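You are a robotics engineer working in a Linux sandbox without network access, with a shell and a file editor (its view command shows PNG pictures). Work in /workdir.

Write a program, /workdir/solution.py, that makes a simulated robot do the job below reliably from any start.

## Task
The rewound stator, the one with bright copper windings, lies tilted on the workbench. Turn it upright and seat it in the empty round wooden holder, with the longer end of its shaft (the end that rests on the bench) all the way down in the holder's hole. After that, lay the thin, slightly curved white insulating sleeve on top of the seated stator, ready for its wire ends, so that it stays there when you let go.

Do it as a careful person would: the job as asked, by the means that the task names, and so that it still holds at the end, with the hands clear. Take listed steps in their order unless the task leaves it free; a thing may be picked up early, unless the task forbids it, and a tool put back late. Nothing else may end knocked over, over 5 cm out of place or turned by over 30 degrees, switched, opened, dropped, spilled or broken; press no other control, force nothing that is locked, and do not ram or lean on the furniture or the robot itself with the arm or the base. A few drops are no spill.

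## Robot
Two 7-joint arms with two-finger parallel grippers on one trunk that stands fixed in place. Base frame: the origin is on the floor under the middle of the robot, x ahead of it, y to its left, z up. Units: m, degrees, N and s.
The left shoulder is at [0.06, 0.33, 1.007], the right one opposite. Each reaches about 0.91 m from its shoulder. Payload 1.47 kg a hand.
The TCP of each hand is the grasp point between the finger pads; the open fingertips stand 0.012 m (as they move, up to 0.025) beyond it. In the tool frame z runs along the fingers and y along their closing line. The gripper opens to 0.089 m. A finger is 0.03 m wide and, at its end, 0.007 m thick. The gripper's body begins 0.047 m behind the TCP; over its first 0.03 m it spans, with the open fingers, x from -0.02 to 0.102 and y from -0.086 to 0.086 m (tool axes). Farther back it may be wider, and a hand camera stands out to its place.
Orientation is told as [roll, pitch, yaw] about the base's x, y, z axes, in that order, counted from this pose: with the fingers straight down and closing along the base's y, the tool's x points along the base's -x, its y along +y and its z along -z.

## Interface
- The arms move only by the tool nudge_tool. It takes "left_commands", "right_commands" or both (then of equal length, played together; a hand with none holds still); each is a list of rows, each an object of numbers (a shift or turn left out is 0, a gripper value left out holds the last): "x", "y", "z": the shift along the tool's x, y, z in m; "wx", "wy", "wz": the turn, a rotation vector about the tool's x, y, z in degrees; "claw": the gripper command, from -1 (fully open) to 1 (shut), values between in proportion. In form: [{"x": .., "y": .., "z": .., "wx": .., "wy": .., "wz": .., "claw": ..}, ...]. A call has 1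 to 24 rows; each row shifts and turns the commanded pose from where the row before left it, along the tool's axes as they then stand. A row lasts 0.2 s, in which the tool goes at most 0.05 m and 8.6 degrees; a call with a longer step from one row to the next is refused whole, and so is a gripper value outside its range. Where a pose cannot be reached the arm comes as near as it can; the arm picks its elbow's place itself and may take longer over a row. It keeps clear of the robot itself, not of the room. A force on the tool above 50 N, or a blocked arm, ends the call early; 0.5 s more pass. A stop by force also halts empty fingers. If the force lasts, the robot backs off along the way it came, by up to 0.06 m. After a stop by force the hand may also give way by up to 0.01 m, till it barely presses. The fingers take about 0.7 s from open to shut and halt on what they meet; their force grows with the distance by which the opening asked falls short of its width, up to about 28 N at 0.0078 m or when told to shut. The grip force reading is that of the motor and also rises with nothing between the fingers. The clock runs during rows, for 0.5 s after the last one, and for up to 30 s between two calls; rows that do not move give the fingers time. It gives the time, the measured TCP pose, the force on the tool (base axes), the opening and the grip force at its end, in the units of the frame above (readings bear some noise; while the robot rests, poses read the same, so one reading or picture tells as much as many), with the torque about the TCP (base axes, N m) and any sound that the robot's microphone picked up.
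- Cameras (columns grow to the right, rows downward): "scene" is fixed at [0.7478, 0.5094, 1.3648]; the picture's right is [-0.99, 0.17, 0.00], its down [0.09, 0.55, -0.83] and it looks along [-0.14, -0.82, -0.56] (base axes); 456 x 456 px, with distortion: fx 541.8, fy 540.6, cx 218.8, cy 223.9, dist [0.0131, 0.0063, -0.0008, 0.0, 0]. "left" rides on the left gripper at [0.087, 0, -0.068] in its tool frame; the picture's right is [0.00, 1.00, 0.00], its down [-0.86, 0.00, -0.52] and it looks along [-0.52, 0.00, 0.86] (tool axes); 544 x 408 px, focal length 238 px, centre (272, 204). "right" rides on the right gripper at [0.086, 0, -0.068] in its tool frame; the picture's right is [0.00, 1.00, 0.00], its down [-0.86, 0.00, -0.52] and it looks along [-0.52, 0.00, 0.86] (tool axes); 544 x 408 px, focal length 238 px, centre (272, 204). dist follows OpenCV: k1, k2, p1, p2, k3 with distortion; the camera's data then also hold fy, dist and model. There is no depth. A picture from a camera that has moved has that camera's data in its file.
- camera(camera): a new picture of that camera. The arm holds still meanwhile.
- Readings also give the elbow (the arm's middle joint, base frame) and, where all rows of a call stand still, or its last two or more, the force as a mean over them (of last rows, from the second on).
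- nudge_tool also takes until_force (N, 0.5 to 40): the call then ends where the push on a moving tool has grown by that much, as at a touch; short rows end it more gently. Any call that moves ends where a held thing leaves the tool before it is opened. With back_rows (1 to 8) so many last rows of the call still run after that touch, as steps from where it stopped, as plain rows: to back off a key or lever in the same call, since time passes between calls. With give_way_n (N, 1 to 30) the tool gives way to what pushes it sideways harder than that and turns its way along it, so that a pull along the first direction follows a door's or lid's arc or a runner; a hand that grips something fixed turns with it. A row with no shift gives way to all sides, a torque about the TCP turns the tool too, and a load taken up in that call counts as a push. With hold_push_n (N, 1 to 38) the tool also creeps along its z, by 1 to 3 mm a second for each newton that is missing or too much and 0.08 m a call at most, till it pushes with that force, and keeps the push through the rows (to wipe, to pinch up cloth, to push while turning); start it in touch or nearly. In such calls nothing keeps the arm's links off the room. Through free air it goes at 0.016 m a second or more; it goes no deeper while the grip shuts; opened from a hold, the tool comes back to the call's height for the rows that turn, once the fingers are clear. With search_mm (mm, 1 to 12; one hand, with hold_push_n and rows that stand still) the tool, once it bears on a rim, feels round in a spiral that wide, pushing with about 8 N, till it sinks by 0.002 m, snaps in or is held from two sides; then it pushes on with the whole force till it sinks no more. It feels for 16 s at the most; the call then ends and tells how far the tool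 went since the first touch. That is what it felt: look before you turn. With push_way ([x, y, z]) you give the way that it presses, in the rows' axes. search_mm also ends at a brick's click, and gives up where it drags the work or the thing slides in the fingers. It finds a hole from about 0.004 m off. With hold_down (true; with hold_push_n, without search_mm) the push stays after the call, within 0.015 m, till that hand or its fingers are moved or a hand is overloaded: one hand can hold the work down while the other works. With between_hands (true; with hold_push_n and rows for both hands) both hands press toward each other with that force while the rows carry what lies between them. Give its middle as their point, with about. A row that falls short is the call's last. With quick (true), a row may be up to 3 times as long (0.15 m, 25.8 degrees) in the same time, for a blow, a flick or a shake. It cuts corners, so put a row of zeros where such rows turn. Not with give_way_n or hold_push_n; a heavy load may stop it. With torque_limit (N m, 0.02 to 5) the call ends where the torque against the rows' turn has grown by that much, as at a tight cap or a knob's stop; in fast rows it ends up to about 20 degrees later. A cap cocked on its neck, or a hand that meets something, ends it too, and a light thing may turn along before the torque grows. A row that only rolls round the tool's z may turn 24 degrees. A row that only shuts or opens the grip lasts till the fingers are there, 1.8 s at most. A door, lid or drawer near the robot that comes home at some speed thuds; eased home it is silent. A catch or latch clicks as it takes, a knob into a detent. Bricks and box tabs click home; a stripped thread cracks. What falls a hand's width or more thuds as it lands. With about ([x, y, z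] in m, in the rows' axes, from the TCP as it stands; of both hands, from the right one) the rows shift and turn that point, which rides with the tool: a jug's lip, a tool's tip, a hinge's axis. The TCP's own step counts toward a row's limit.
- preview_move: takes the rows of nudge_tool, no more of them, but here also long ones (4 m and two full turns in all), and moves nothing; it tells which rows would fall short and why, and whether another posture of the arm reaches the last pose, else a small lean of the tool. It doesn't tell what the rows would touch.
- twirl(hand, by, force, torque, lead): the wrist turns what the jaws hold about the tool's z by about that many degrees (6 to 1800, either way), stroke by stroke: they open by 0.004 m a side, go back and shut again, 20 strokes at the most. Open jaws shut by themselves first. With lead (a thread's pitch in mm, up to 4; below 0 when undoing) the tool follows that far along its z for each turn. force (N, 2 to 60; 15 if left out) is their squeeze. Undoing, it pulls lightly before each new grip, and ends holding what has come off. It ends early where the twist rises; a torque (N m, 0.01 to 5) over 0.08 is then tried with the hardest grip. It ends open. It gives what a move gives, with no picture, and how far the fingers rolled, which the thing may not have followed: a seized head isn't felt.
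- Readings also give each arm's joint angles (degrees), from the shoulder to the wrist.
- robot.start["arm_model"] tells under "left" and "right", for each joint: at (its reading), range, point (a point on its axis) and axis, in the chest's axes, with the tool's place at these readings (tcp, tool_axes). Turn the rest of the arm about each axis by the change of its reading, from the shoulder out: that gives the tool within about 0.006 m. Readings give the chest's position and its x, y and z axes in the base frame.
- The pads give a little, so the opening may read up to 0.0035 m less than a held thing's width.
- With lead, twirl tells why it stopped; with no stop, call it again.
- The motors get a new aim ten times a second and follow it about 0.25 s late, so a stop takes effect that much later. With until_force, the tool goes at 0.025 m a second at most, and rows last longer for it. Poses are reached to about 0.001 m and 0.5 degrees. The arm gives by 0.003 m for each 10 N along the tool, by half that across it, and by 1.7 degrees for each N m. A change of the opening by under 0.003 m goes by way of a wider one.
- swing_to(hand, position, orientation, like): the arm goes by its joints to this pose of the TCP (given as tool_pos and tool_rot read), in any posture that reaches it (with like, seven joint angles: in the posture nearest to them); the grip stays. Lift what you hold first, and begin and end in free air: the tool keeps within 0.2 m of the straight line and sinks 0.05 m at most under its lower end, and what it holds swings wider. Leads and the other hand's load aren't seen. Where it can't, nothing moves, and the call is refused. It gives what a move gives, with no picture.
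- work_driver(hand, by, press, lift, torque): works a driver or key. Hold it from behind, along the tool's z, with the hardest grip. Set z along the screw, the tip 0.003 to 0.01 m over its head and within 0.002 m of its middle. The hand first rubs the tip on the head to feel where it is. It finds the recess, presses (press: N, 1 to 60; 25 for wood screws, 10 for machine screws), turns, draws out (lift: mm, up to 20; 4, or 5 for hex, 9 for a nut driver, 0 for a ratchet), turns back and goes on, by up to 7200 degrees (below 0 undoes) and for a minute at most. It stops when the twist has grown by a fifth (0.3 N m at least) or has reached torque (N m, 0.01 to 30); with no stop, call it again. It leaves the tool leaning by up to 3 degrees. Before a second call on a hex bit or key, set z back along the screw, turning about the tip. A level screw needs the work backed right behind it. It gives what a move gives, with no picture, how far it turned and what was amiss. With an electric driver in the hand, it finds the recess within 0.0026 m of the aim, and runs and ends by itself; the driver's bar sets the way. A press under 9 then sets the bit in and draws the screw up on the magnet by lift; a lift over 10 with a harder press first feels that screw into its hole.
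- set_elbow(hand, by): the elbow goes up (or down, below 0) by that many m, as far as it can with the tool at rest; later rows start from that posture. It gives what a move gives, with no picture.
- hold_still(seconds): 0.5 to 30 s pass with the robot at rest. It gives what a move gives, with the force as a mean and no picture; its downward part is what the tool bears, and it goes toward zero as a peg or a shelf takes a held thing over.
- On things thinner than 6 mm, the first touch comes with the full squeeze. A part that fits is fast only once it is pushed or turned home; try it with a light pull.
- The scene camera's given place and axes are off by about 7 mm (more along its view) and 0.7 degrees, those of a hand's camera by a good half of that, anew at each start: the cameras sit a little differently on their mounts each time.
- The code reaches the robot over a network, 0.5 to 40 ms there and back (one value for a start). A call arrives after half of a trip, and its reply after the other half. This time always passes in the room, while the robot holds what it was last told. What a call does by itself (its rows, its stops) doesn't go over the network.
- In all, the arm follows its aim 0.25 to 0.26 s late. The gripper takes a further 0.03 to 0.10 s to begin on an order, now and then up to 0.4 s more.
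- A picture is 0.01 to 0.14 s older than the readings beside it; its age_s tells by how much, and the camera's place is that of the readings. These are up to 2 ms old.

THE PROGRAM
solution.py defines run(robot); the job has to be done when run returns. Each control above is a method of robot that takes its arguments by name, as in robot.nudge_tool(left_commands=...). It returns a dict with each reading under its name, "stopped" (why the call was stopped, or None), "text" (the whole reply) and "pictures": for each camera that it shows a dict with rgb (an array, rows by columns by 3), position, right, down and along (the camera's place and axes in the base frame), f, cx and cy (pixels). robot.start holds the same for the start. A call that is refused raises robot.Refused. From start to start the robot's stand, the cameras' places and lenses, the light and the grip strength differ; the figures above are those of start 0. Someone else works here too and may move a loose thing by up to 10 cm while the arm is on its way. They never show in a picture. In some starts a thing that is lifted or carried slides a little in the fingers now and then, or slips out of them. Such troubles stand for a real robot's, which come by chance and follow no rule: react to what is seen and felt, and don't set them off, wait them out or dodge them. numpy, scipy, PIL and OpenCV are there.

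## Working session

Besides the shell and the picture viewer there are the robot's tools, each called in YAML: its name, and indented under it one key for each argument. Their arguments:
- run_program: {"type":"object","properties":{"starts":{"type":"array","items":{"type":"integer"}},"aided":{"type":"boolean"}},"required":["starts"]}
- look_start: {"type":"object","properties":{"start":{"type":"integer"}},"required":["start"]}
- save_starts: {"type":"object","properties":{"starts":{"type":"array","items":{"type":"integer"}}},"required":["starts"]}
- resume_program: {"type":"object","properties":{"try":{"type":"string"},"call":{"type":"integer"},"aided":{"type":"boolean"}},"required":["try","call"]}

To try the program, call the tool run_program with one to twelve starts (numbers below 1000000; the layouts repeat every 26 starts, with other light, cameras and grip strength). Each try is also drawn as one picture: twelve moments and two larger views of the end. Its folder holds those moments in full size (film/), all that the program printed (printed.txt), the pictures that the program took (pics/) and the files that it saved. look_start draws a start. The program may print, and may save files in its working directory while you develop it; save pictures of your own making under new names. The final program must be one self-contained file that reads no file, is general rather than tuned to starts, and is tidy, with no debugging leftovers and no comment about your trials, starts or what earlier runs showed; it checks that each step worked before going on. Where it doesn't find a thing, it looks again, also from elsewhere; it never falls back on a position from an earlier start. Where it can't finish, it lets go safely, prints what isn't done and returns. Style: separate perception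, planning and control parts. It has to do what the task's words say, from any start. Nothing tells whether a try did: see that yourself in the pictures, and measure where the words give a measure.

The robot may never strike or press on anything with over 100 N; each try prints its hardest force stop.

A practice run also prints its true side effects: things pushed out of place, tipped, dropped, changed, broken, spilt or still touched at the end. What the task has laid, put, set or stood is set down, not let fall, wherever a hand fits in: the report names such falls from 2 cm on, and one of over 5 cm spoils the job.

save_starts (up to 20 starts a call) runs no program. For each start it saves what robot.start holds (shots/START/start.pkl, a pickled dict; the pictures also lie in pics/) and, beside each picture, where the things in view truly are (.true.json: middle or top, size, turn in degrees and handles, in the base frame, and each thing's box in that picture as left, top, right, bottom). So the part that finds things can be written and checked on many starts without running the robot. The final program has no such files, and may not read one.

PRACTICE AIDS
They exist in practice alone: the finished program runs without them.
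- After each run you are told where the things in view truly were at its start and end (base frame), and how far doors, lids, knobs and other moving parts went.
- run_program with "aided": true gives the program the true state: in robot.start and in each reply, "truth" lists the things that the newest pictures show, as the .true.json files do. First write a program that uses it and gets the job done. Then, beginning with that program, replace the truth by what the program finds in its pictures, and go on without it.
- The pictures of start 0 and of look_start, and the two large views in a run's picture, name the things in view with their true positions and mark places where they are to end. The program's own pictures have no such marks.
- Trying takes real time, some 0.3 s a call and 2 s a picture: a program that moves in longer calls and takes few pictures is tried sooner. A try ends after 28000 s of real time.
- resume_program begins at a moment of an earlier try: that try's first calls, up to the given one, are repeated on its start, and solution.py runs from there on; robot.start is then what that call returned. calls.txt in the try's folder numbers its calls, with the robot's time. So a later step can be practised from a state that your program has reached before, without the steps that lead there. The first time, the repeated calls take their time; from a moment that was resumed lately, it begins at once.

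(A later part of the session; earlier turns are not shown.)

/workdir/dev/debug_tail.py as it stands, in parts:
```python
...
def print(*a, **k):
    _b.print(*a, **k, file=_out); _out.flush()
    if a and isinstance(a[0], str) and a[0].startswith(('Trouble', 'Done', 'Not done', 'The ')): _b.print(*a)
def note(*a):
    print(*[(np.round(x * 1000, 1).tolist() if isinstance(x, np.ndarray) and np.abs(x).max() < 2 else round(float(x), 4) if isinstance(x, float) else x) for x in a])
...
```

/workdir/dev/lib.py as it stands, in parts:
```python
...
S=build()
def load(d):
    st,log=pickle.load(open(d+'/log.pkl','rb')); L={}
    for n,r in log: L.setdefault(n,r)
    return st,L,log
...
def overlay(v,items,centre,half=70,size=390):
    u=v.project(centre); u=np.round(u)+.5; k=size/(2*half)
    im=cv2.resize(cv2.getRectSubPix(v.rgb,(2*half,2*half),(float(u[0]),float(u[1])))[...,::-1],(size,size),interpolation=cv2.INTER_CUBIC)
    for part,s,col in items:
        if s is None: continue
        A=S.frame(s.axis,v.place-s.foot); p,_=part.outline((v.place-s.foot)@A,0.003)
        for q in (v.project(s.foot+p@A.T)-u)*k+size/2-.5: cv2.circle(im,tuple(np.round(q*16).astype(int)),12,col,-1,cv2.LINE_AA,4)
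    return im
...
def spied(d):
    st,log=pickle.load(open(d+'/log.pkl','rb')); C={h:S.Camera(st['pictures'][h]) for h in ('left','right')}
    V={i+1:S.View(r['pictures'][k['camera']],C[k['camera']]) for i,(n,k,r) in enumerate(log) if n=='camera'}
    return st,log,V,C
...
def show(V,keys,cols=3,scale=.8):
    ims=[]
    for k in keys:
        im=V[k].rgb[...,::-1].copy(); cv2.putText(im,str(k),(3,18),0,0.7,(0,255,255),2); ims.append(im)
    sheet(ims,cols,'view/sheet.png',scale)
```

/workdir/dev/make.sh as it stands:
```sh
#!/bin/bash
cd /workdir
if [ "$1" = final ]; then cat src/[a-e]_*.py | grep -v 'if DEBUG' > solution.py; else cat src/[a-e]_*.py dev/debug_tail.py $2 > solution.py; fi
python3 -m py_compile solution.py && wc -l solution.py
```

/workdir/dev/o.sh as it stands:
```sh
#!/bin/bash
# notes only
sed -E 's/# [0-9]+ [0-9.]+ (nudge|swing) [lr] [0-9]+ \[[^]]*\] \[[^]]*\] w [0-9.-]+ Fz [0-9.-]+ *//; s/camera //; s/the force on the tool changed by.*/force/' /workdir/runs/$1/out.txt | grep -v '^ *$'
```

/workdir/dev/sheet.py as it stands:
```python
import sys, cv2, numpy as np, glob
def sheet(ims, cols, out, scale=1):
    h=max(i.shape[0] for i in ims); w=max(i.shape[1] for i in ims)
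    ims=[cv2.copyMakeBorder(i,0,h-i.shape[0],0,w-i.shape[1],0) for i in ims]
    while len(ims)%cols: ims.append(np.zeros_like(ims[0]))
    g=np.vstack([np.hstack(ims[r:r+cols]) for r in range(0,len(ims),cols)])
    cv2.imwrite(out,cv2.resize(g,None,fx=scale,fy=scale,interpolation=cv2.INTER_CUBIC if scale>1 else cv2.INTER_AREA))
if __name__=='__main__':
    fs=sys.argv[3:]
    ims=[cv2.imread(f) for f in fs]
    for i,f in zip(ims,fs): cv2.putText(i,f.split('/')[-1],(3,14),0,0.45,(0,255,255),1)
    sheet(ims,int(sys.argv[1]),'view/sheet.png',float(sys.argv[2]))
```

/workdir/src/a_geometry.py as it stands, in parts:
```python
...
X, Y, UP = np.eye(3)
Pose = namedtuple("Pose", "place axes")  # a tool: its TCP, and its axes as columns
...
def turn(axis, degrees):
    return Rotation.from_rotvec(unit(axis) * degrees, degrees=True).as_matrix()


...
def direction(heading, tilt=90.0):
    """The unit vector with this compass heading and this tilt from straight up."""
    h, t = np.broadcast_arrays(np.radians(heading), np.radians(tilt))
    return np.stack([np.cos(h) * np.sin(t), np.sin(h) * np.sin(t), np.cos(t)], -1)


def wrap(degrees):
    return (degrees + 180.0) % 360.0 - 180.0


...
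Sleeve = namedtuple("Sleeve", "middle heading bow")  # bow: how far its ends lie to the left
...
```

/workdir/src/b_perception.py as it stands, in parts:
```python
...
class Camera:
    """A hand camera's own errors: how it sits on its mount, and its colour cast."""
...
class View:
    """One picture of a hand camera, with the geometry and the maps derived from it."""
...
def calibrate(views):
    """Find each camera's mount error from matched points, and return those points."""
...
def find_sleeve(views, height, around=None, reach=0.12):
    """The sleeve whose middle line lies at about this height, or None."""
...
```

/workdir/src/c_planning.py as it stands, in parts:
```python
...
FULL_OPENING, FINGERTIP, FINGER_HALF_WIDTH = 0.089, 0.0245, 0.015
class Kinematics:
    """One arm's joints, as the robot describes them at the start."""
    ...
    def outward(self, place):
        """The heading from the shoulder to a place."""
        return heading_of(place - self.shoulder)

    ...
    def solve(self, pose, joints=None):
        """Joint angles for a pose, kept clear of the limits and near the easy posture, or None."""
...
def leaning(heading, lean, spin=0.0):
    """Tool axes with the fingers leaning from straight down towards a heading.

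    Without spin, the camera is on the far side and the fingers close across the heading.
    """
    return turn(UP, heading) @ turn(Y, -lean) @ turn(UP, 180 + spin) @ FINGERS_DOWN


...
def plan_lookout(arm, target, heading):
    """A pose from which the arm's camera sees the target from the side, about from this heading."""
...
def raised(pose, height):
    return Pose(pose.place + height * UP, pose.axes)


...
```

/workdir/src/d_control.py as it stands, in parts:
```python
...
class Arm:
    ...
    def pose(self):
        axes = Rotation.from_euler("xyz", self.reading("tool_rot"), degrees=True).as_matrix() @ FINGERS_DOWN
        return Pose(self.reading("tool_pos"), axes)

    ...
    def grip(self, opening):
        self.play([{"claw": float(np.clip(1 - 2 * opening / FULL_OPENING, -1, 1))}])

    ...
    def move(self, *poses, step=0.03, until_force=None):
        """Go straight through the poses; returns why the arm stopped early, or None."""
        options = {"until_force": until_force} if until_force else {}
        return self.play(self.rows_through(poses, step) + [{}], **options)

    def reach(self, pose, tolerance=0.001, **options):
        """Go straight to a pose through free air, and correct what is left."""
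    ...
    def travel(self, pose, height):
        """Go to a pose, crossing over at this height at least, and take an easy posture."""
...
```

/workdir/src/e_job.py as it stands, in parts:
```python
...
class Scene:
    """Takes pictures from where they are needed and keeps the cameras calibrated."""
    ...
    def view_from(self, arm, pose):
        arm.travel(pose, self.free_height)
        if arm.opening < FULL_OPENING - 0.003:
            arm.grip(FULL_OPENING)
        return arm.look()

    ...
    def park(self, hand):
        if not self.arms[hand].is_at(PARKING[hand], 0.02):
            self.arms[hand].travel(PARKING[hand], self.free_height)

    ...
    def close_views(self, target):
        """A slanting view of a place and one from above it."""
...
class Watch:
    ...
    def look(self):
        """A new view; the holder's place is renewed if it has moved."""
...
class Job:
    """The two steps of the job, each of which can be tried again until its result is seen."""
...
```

```bash
cd /workdir; sed -n '/^# 41 /,/^# 54 /p;/^# 90 /,/^# 99 /p;/^# 138 /,/^# 147 /p;/^# 186 /,/^# 197 /p;/^# 215 /,/^# 230 /p' runs/016_start13/out.txt | cut -c1-230; cat > dev/t12.py <<'E'
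from lib import *
ims=[]
for d,ks in (('runs/016_start3',[87,94,104,107]),('runs/016_start13',[47,71,90,138,186,203,224,237])):
    st,log,V,C=spied(d)
    for k in ks:
        im=V[k].rgb[...,::-1].copy(); cv2.putText(im,d[-2:]+':'+str(k),(3,18),0,0.7,(0,255,255),2); ims.append(im)
sheet(ims,3,'view/sheet.png',.85)
E
python3 dev/t12.py
```

```text
# 41 camera right still 0.57 0.35 0.7 # 42 65.6 nudge r 1 [800, -229, 892] [9, 50, -2, 61, 2, 53, -2] w 0.0499 Fz -0.1 
# 43 68.8 nudge r 13 [815, -228, 838] [8, 58, -2, 56, 2, 50, -2] w 0.0499 Fz -0.6 
# 44 69.9 nudge r 1 [815, -228, 838] [8, 58, -2, 56, 2, 50, -2] w 0.0116 Fz 0.3 
# 45 74.6 nudge r 21 [764, -237, 892] [-30, 53, 35, 109, -29, -38, -14] w 0.0116 Fz -7.0 
# 46 75.3 nudge r 1 [764, -237, 891] [-30, 53, 35, 109, -29, -38, -14] w 0.0116 Fz -7.4 
# 47 camera left holderfit 0.66 watch [775.6, -110.9, 760.7] [-0.2, 0.0, 0.0]
held 0.52 0.43 hold [-114.0, -0.0, 49.3] [934.7, 0.0, -355.5] tip [-1.3, -121.6, 6.7] axis [-43.1, -15.9, 998.9]
# 48 78.5 nudge r 18 [769, -216, 954] [-29, 43, 38, 110, -26, -29, -10] w 0.0 Fz 0.3 stopped in row 10 (right hand): the held thing left the tool; the comm
# 49 79.6 nudge r 1 [770, -217, 954] [-29, 44, 38, 110, -26, -29, -10] w 0.0494 Fz 0.1 
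# 50 81.2 nudge r 5 [769, -217, 999] [-33, 39, 42, 110, -27, -24, -6] w 0.0494 Fz -1.1 
Trouble: the stator slipped out of the fingers.
# 51 82.1 nudge l 2 [656, 6, 951] [-10, 30, 47, 117, 29, -15, 26] w 0.089 Fz 0.4 
# 52 84.7 swing l 0 [521, 359, 1101] [6, -28, -9, 136, -4, 37, -1] w 0.089 Fz 0.4 
# 53 86.4 nudge l 2 [519, 361, 1099] [6, -29, -9, 136, -4, 37, -1] w 0.089 Fz -0.4 
# 54 88.8 swing r 0 [667, -143, 981] [17, 15, 0, 131, 1, -26, -1] w 0.0494 Fz -1.1 
# 90 camera right still 0.52 0.37 1.5 # 91 138.2 nudge r 1 [707, -274, 890] [52, 52, -62, 85, 34, 58, 115] w 0.0496 Fz -0.8 
# 92 141.2 nudge r 12 [719, -286, 841] [48, 56, -58, 84, 37, 54, 114] w 0.0496 Fz 0.1 
# 93 142.1 nudge r 2 [717, -287, 839] [49, 56, -58, 86, 37, 53, 114] w 0.0496 Fz -0.2 
# 94 143.2 nudge r 1 [717, -287, 839] [49, 56, -58, 86, 37, 53, 114] w 0.0119 Fz -0.9 
# 95 146.7 nudge r 24 [786, -268, 878] [44, 67, -58, 63, 18, 57, 82] w 0.0001 Fz -0.5 stopped in row 16 (right hand): the held thing left the tool; the comm
# 96 147.8 nudge r 1 [786, -268, 879] [44, 67, -58, 63, 18, 57, 82] w 0.0499 Fz -0.4 
# 97 149.4 nudge r 5 [786, -268, 923] [43, 64, -59, 60, 16, 61, 81] w 0.0499 Fz 0.1 
Trouble: the stator slipped out of the fingers.
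# 98 150.3 nudge l 2 [655, 6, 948] [-10, 30, 46, 118, 25, -16, 29] w 0.089 Fz -0.3 
# 99 152.9 swing l 0 [520, 359, 1100] [6, -29, -9, 136, -4, 37, -1] w 0.089 Fz 0.0 
# 138 camera right still 0.51 0.4 0.8 # 139 202.3 nudge r 1 [758, -288, 885] [23, 34, -20, 101, 23, 14, 62] w 0.0499 Fz 0.0 
# 140 205.5 nudge r 13 [790, -288, 838] [19, 44, -17, 92, 24, 12, 62] w 0.0499 Fz 0.5 
# 141 206.4 nudge r 2 [790, -290, 837] [19, 44, -17, 92, 24, 13, 62] w 0.0499 Fz 0.5 
# 142 207.3 nudge r 2 [790, -289, 838] [18, 44, -16, 92, 24, 12, 61] w 0.0499 Fz -0.9 
# 143 208.4 nudge r 1 [790, -289, 838] [19, 44, -16, 92, 24, 12, 61] w 0.0119 Fz 0.3 
# 144 213.7 nudge r 24 [794, -244, 895] [-24, 48, 26, 96, -52, -19, 18] w 0.0113 Fz -8.1 
# 145 214.4 nudge r 1 [794, -244, 894] [-24, 49, 26, 96, -53, -19, 18] w 0.0113 Fz -7.4 
# 146 215.2 nudge r 1 [794, -244, 894] [-24, 49, 26, 96, -53, -19, 18] w 0.0113 Fz -8.0 
# 147 camera left holderfit 0.69 watch [775.8, -111.1, 760.9] [-0.2, -0.1, 0.0]
# 186 camera right sleeve 0.86 sleeve [738.1, -1.3, 763.9] seen [0.8, 0.9, 0.0]
# 187 277.9 nudge r 1 [735, -1, 835] [20, 63, 14, 46, -14, 62, -75] w 0.0175 Fz -0.1 
# 188 279.4 nudge r 5 [734, -2, 797] [20, 65, 13, 48, -14, 58, -75] w 0.0175 Fz 0.0 
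# 189 280.3 nudge r 2 [735, -2, 796] [20, 65, 14, 49, -14, 58, -75] w 0.0175 Fz 0.6 
# 190 281.2 nudge r 2 [733, -2, 795] [20, 65, 13, 48, -14, 59, -75] w 0.0175 Fz -0.8 
# 191 283.7 nudge r 13 [734, -2, 788] [20, 66, 13, 48, -14, 57, -74] w 0.0175 Fz 0.7 stopped in row 10 (right hand): the force on the tool changed by as mu
# 192 284.8 nudge r 1 [734, -2, 788] [20, 66, 13, 48, -14, 57, -74] w 0.0017 Fz 0.9 
pinch [0.4, 0.1, 1.8] 0.0017
lay at [-25.0, 23.5, 112.2] 136.8488 lean 14.0 [37.  0.  0.  0.  0.  0.  0.  0.  0.  0.  0.  2.  0.  0.  0.  0.  0.  0.]
# 193 290.0 nudge r 10 [734, -3, 920] [22, 64, 14, 29, -13, 78, -77] w 0.0009 Fz 0.5 
# 194 290.9 nudge r 1 [734, -3, 920] [22, 64, 14, 29, -13, 78, -77] w 0.0112 Fz -1.4 
# 195 292.0 nudge r 7 [733, -3, 935] [24, 65, 7, 25, -6, 80, -79] w 0.0112 Fz -0.8  right hand out of reach, approached as far as the arm can: row 3 (row 3: the arm is stretched; short by 0.008 
Trouble: the sleeve is not between the fingers.
# 196 293.1 nudge r 2 [729, -5, 951] [25, 62, 3, 27, -3, 80, -80] w 0.0112 Fz -0.6 
# 197 296.0 swing r 0 [667, -145, 980] [17, 15, 0, 131, 0, -26, 0] w 0.0112 Fz 0.1 
# 215 camera right sleeve 0.77 sleeve [733.7, -1.3, 763.8] seen [1.0, 0.4, 0.0]
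# 216 321.9 nudge r 1 [731, -5, 836] [19, 62, 18, 48, -21, 63, -104] w 0.0177 Fz 0.3 
# 217 323.4 nudge r 5 [732, -8, 797] [18, 64, 17, 51, -22, 58, -103] w 0.0177 Fz -0.3 
# 218 324.4 nudge r 2 [732, -4, 796] [19, 65, 17, 48, -22, 60, -104] w 0.0177 Fz 0.4 
# 219 326.5 nudge r 13 [732, -4, 788] [19, 66, 17, 48, -22, 59, -104] w 0.0177 Fz 0.7 stopped in row 8 (right hand): the force on the tool changed by as muc
# 220 327.4 nudge r 1 [732, -4, 788] [19, 66, 17, 48, -22, 59, -104] w 0.002 Fz -0.2 
pinch [-0.2, 0.4, 2.0] 0.002
lay at [-32.0, 12.7, 111.5] 158.3074 lean 10.0 [6. 0. 0. 0. 0. 0. 1. 1. 0. 0. 0. 1. 0. 1. 0. 0. 0. 0.]
# 221 332.5 nudge r 10 [730, -2, 924] [24, 66, 17, 24, -19, 81, -108] w 0.002 Fz 0.2 
# 222 333.5 nudge r 2 [732, -6, 921] [24, 65, 10, 27, -13, 79, -109] w 0.002 Fz 0.0 
# 223 336.3 nudge r 11 [746, -99, 920] [18, 49, 1, 56, -1, 65, -51] w 0.0015 Fz 1.4 
# 224 camera right seated 0.35 0.47 before laying [0.2, 2.0, 0.0]
# 225 338.2 nudge r 4 [746, -98, 889] [18, 50, 1, 60, -1, 61, -51] w 0.0015 Fz 0.1 
# 226 339.1 nudge r 2 [745, -100, 889] [18, 50, 1, 60, -1, 61, -51] w 0.0015 Fz 0.3 
# 227 341.1 nudge r 14 [746, -99, 882] [18, 50, 1, 60, -1, 61, -51] w 0.0015 Fz 1.4 stopped in row 8 (right hand): the force on the tool changed by as muc
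laid [0.4, -0.4, 3.8] 0.0015
# 228 342.1 nudge r 1 [746, -99, 882] [18, 50, 1, 61, -1, 60, -51] w 0.0108 Fz 0.9 
# 229 344.0 nudge r 7 [746, -98, 926] [18, 49, 1, 55, -1, 66, -51] w 0.0108 Fz 0.4 
# 230 345.0 nudge r 2 [738, -101, 952] [18, 46, 2, 56, -1, 68, -51] w 0.0108 Fz -0.7 
```

View /workdir/view/sheet.png

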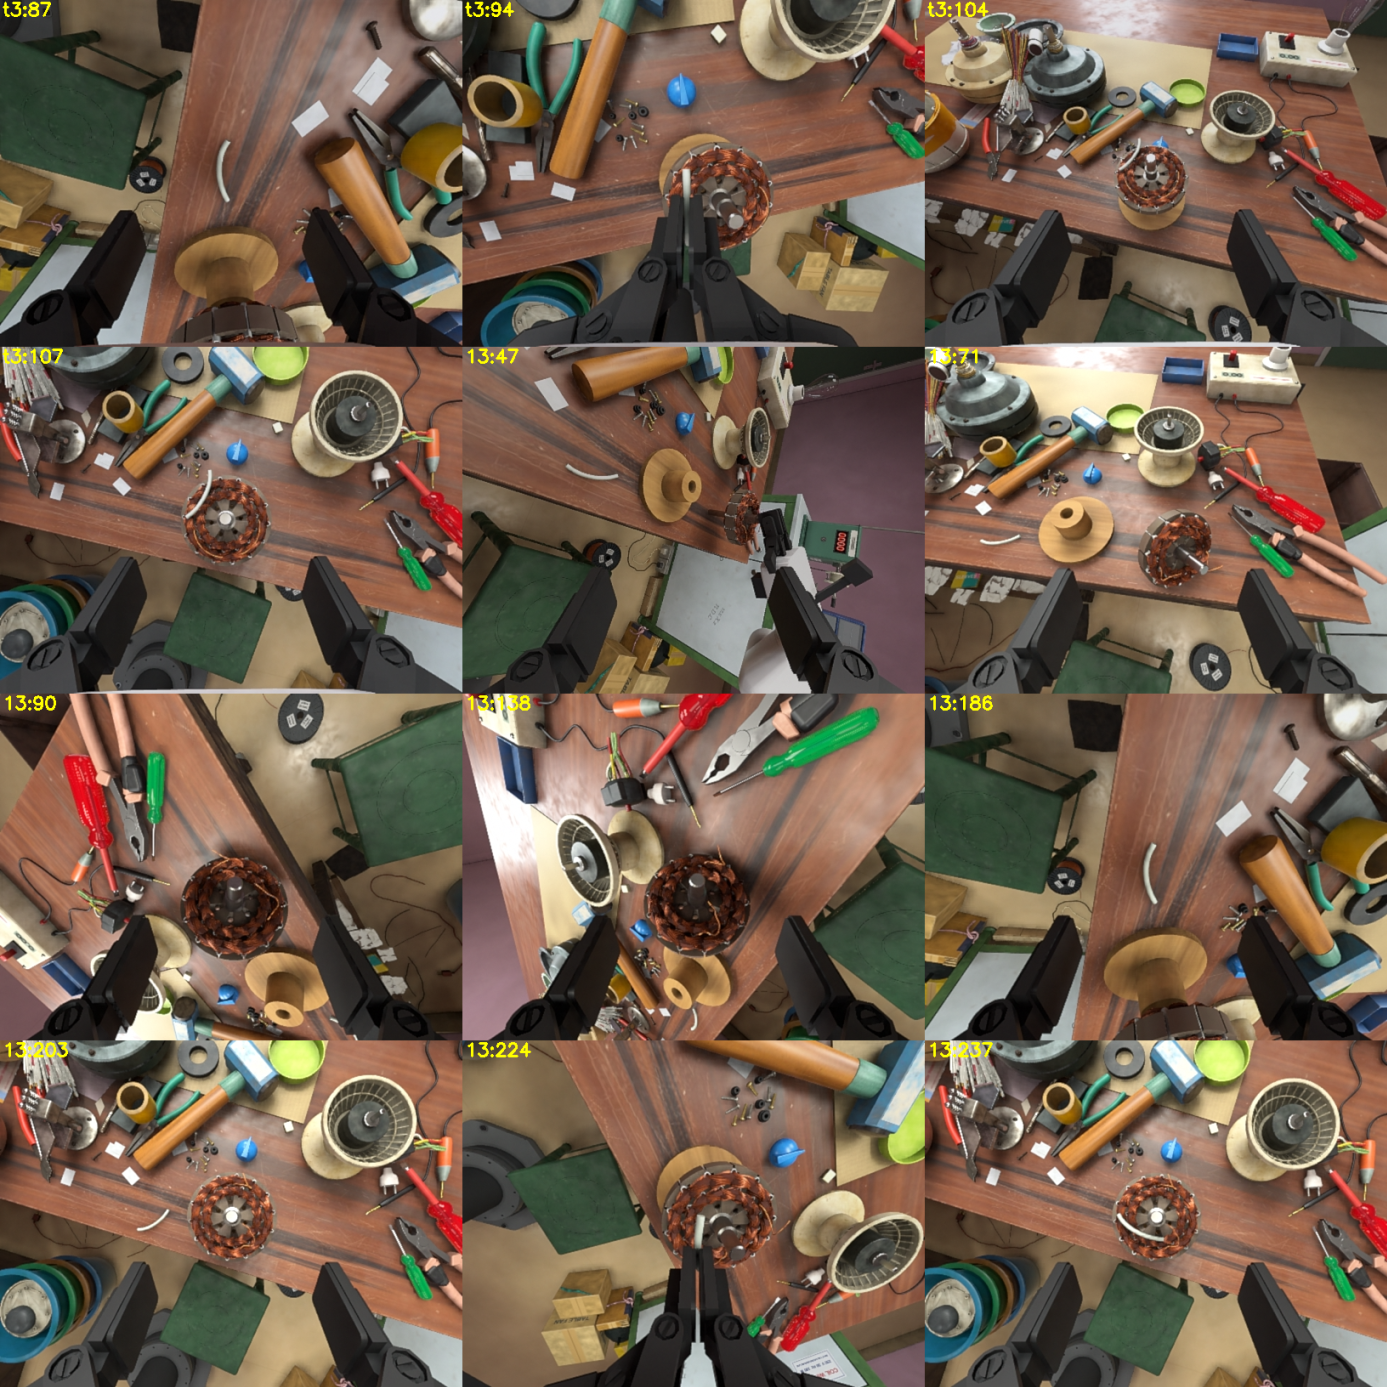

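```bash
cd /workdir; cat > dev/t13.py <<'E'
from lib import *
from scipy.spatial.transform import Rotation
for d,ks in (('runs/016_start3',None),('runs/016_start13',None)):
    st,log,V,C=spied(d)
    for i,(n,k,r) in enumerate(log):
        if n=='nudge_tool' and k.get('until_force') in (3,2.5) and r['stopped']:
            A=Rotation.from_euler('xyz',r['right_tool_rot'],degrees=True).as_matrix()@S.FINGERS_DOWN
            print(d,i+1,r['right_tool_pos'],'pitch,bank',np.degrees(np.arcsin(A[2,:2])),'tip z',(np.array(r['right_tool_pos'])+A[:,2]*.0245)[2].round(4),r['right_contact_force'],log[i+1][2]['right_grip_width'],log[i+1][2]['right_grip_force'])
print(st['arm_model']['right']['range'])
K=S.Kinematics(st,'right')
for y in (-.05,0,.05):
  for z in (.785,.835,.92):
    print(y,z,[ (l,None if (j:=K.solve(S.Pose(np.array([.738,y,z]),S.leaning(K.outward(np.array([.738,y,z])),l,70)))) is None else round(j[3])) for l in (0,3,6,10,15,20)])
E
python3 dev/t13.py
```

```text
runs/016_start3 90 [0.7361, -0.052, 0.7866] pitch,bank [0.5 5.8] tip z 0.7622 [-1.3, -0.3, 1.3] 0.0032 27.5
runs/016_start3 97 [0.7849, -0.1272, 0.8828] pitch,bank [19.   6.9] tip z 0.8598 [0.0, 0.2, 1.2] 0.0109 0.1
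runs/016_start13 191 [0.7344, -0.0021, 0.7877] pitch,bank [1.6 9.8] tip z 0.7636 [0.0, -0.7, 0.7] 0.0017 27.8
runs/016_start13 219 [0.7323, -0.0041, 0.7885] pitch,bank [-6.7   7.25] tip z 0.7644 [-0.3, 0.4, 0.7] 0.002 28.1
runs/016_start13 227 [0.7456, -0.0994, 0.8822] pitch,bank [6.1  7.46] tip z 0.858 [-0.7, -0.2, 1.4] 0.0108 0.1
[[-175.0, 175.0], [-116.0, 118.0], [-175.0, 175.0], [-3.0, 181.0], [-175.0, 175.0], [-95.0, 178.0], [-175.0, 175.0]]
-0.05 0.785 [(0, None), (3, 36), (6, 49), (10, 60), (15, 69), (20, 77)]
-0.05 0.835 [(0, None), (3, 29), (6, 47), (10, 58), (15, 69), (20, 77)]
-0.05 0.92 [(0, None), (3, None), (6, None), (10, 49), (15, 63), (20, 72)]
0 0.785 [(0, None), (3, None), (6, None), (10, 46), (15, 59), (20, 68)]
0 0.835 [(0, None), (3, None), (6, None), (10, 44), (15, 58), (20, 68)]
0 0.92 [(0, None), (3, None), (6, None), (10, None), (15, 50), (20, 63)]
0.05 0.785 [(0, None), (3, None), (6, None), (10, None), (15, 43), (20, 56)]
0.05 0.835 [(0, None), (3, None), (6, None), (10, None), (15, 40), (20, 56)]
0.05 0.92 [(0, None), (3, None), (6, None), (10, None), (15, None), (20, 49)]
```

```bash
cd /workdir; cat > dev/x_sleeve.py <<'E'

def _restore(robot, d):
    st, log = _p.load(open('/workdir/runs/' + d + '/log.pkl', 'rb'))
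    now = dict(st); now.update({k: v for k, v in robot.start.items() if k not in ('pictures', 'arm_model')}); robot.start = now
    job = Job(robot)
    V = [View(r['pictures'][k['camera']], job.arms[k['camera']].camera) for n, k, r in log if n == 'camera'][:9]
    sc = Scene.__new__(Scene); sc.arms = job.arms; sc.album = V + V; sc.wide = V[:5]; calibrate(V); sc.level = 0.76; job.scene = sc
    return job

def _run(robot):
    job = _restore(robot, '016_start13'); sc = job.scene; arm = job.arms['right']; left = job.arms['left']
    sleeve = Sleeve(np.array([.738, 0, .7635]), 106., -.007)
    for skew, pitch, bank in ((0, 0, 10), (30, 20, 3), (45, 25, 0), (0, 25, 6)):
        views = sc.close_views(sleeve.middle); sleeve = find_sleeve(views, .763)
        note('sleeve', sleeve.middle, sleeve.heading, sleeve.bow)
        out = arm.model.outward(sleeve.middle)
        along = out + wrap(2 * (sleeve.heading - out)) / 2
        along -= np.sign(along - out) * min(skew, abs(along - out))
        axes = leaning(along, pitch); axes = turn(direction(along), bank * np.sign(out - along)) @ axes
        pick = Pose(sleeve.middle * [1, 1, 0] + .76 * UP - axes @ [-FINGER_HALF_WIDTH * min(.8, pitch / 25), 0, FINGERTIP], axes)
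        note('variant', skew, pitch, bank, along, np.degrees(np.arcsin(axes[2, :2])).tolist(), axes[:, 2] @ direction(out))
        try: sc.view_from(arm, raised(pick, .03))
        except Trouble as t: print('Trouble', t); continue
        arm.grip(.018 + skew * .0002)
        arm.reach(raised(pick, 0.012), step=0.012); arm.move(raised(pick, -0.008), step=0.0015, until_force=3)
        note('touch1', arm.pose.place - pick.place)
        arm.grip(.008); arm.move(raised(arm.pose, -0.005), step=0.001, until_force=3)
        note('touch2', arm.pose.place - pick.place); down = arm.pose
        arm.grip(0); note('width', arm.opening)
        arm.move(raised(arm.pose, .025), step=.008); note('width up', arm.opening); arm.look()
        tip = arm.pose.place + FINGERTIP * axes[:, 2]
        for hd in (along + 90, along + 45):
            try:
                left.travel(plan_lookout(left.model, tip + .03 * UP, min(hd, 170)), .95); left.look()
            except Trouble as t: print('Trouble', t)
        sc.park('left')
        arm.reach(raised(down, .008)); arm.move(raised(down, -.005), step=.0012, until_force=2.5); note('down', arm.pose.place - down.place, arm.opening)
        arm.grip(.011); arm.move(raised(arm.pose, .03), step=.008)
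    views = sc.close_views(sleeve.middle); sleeve = find_sleeve(views, .763); note('sleeve', sleeve.middle, sleeve.heading, sleeve.bow)
E
dev/make.sh x dev/x_sleeve.py; sed -n '183,187p' runs/016_start13/calls.txt | cut -c1-120
```

```text
1477 solution.py
183 272.6 s swing_to
184 274.3 s nudge_tool
185 275.4 s nudge_tool
186 275.4 s camera
187 277.9 s nudge_tool
```

resume_program:
  try: "016_start13"
  call: 185

```text
start 13: the program ran to its end; ended at 474 s after 158 calls; force stops 0; side effects: none; picture: runs/017_start13/film.png
truly, at the start (base frame, m): rewound stator middle [0.768, -0.234, 0.799], turned 98.0 degrees; right stator holder hole top [0.775, -0.11, 0.766], turned -90.0 degrees; curved glass sleeve middle [0.739, 0.0, 0.762]
truly, at the end (base frame, m): rewound stator middle [0.819, -0.218, 0.799], turned 165.0 degrees; right stator holder hole top [0.775, -0.11, 0.766], turned -90.0 degrees; curved glass sleeve middle [0.746, -0.009, 0.762]; wooden stator holder middle [0.775, -0.11, 0.785], turned -90.0 degrees; slot paper middle [0.791, 0.058, 0.76], turned -122.0 degrees; brass screw middle [0.834, -0.048, 0.762], turned 57.0 degrees; steel screw middle [0.834, -0.026, 0.762], turned 154.0 degrees; steel screw middle [0.834, -0.036, 0.762], turned -172.0 degrees; small rubber foot middle [0.841, -0.021, 0.764], turned -90.0 degrees; brass screw middle [0.845, -0.043, 0.762], turned 55.0 degrees; steel screw middle [0.852, -0.045, 0.762], turned 60.0 degrees; slot paper middle [0.854, -0.001, 0.76], turned -52.0 degrees; brass screw middle [0.859, -0.026, 0.762], turned -61.0 degrees; medium rubber foot middle [0.863, -0.042, 0.764], turned -90.0 degrees; tiny rubber foot middle [0.866, -0.02, 0.764], turned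 -90.0 degrees; large rubber foot middle [0.865, -0.055, 0.764], turned -90.0 degrees
truly, parts that move: combination pliers handle turns from -1 (shut) to 28 (open) degrees: -0 at the start, -0 to -0 on the way, -0 at the end; paper press lever turns from 0 (shut) to 31 (open) degrees: -0 at the start, -0 to -0 on the way, -0 at the end; red wire stripper handle turns from 10 (shut) to -14 (open) degrees: 0 at the start, 0 to 0 on the way, 0 at the end; grey motor shaft turns from 0 (shut) to 360 (open) degrees: 0.1 at the start, 0.1 to 0.1 on the way, 0.1 at the end; green long-nose pliers handle turns from 2 (shut) to -22 (open) degrees: -0 at the start, -0 to -0 on the way, -0 at the end; fan stand spindle turns from 0 (shut) to 360 (open) degrees: -0 at the start, -0 to -0 on the way, -0 at the end
```

```bash
cd /workdir; dev/o.sh 017_start13 | grep -v '^stopped'; cat > dev/t12.py <<'E'
from lib import *
d='runs/017_start13'; st,log=pickle.load(open(d+'/log.pkl','rb')); ims=[]; pose=None
from scipy.spatial.transform import Rotation
for i,(n,k,r) in enumerate(log):
    if n!='camera': last=r; continue
    if last['right_grip_width']<0.006:
        p=r['pictures'][k['camera']]; v=S.View(p,S.Camera(p))
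        A=Rotation.from_euler('xyz',last['right_tool_rot'],degrees=True).as_matrix()@S.FINGERS_DOWN
        im=overlay(v,[],np.array(last['right_tool_pos'])+A[:,2]*.02,55,400); cv2.putText(im,str(i+1),(3,18),0,0.7,(0,255,255),2); ims.append(im)
sheet(ims,3,'view/sheet.png')
E
python3 dev/t12.py
```

```text
# 4 right 
# 8 right sleeve 0.74 sleeve [738.4, -1.5, 763.2] 105.9263 -0.007
variant 0 0 10 105.9263 [1.3003321237100763e-15, 10.0] 0.1711
# 12 right 
touch1 [-0.7, 0.6, 3.3]
touch2 [-0.7, 0.4, 2.3]
width 0.0027
width up 0.0027
# 22 right 
# 25 left 
# 29 left 
down [2.1, 0.1, 0.2] 0.0027
# 43 right 
# 47 right sleeve 0.74 sleeve [740.1, -1.7, 763.0] 108.2039 -0.007
variant 30 20 3 78.2039 [19.97142296761233, 2.999999999999998] 0.2475
# 51 right 
touch1 [-0.1, -1.1, 2.6]
touch2 [0.2, -1.0, 2.2]
width 0.0027
width up 0.0027
# 60 right 
# 63 left 
# 67 left 
down [-0.9, -0.5, 0.2] 0.0027
# 79 right 
# 83 right sleeve 0.72 sleeve [740.6, -2.1, 763.6] 91.9623 -0.0074
variant 45 25 0 46.9623 [25.0, -2.9653894868866117e-15] 0.3939
# 87 right 
touch1 [0.7, -0.5, 1.8]
touch2 [0.7, -0.5, 1.8]
width 0.0031
width up 0.0031
# 97 right 
# 100 left 
# 104 left 
down [1.0, -1.4, 0.0] 0.0031
# 115 right 
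# 120 right sleeve 0.73 sleeve [742.5, -6.1, 762.9] 44.8353 -0.0067
variant 0 25 6 44.8353 [24.853725862770684, 5.9999999999999964] 0.4301
# 124 right 
touch1 [1.4, -0.1, 3.3]
touch2 [2.4, -0.4, 2.8]
width 0.003
width up 0.003
# 134 right 
# 137 left 
# 141 left 
down [0.3, 0.4, -0.2] 0.003
# 153 right 
# 158 right sleeve 0.72 sleeve [745.7, -8.0, 763.2] 45.3308 -0.0069
```

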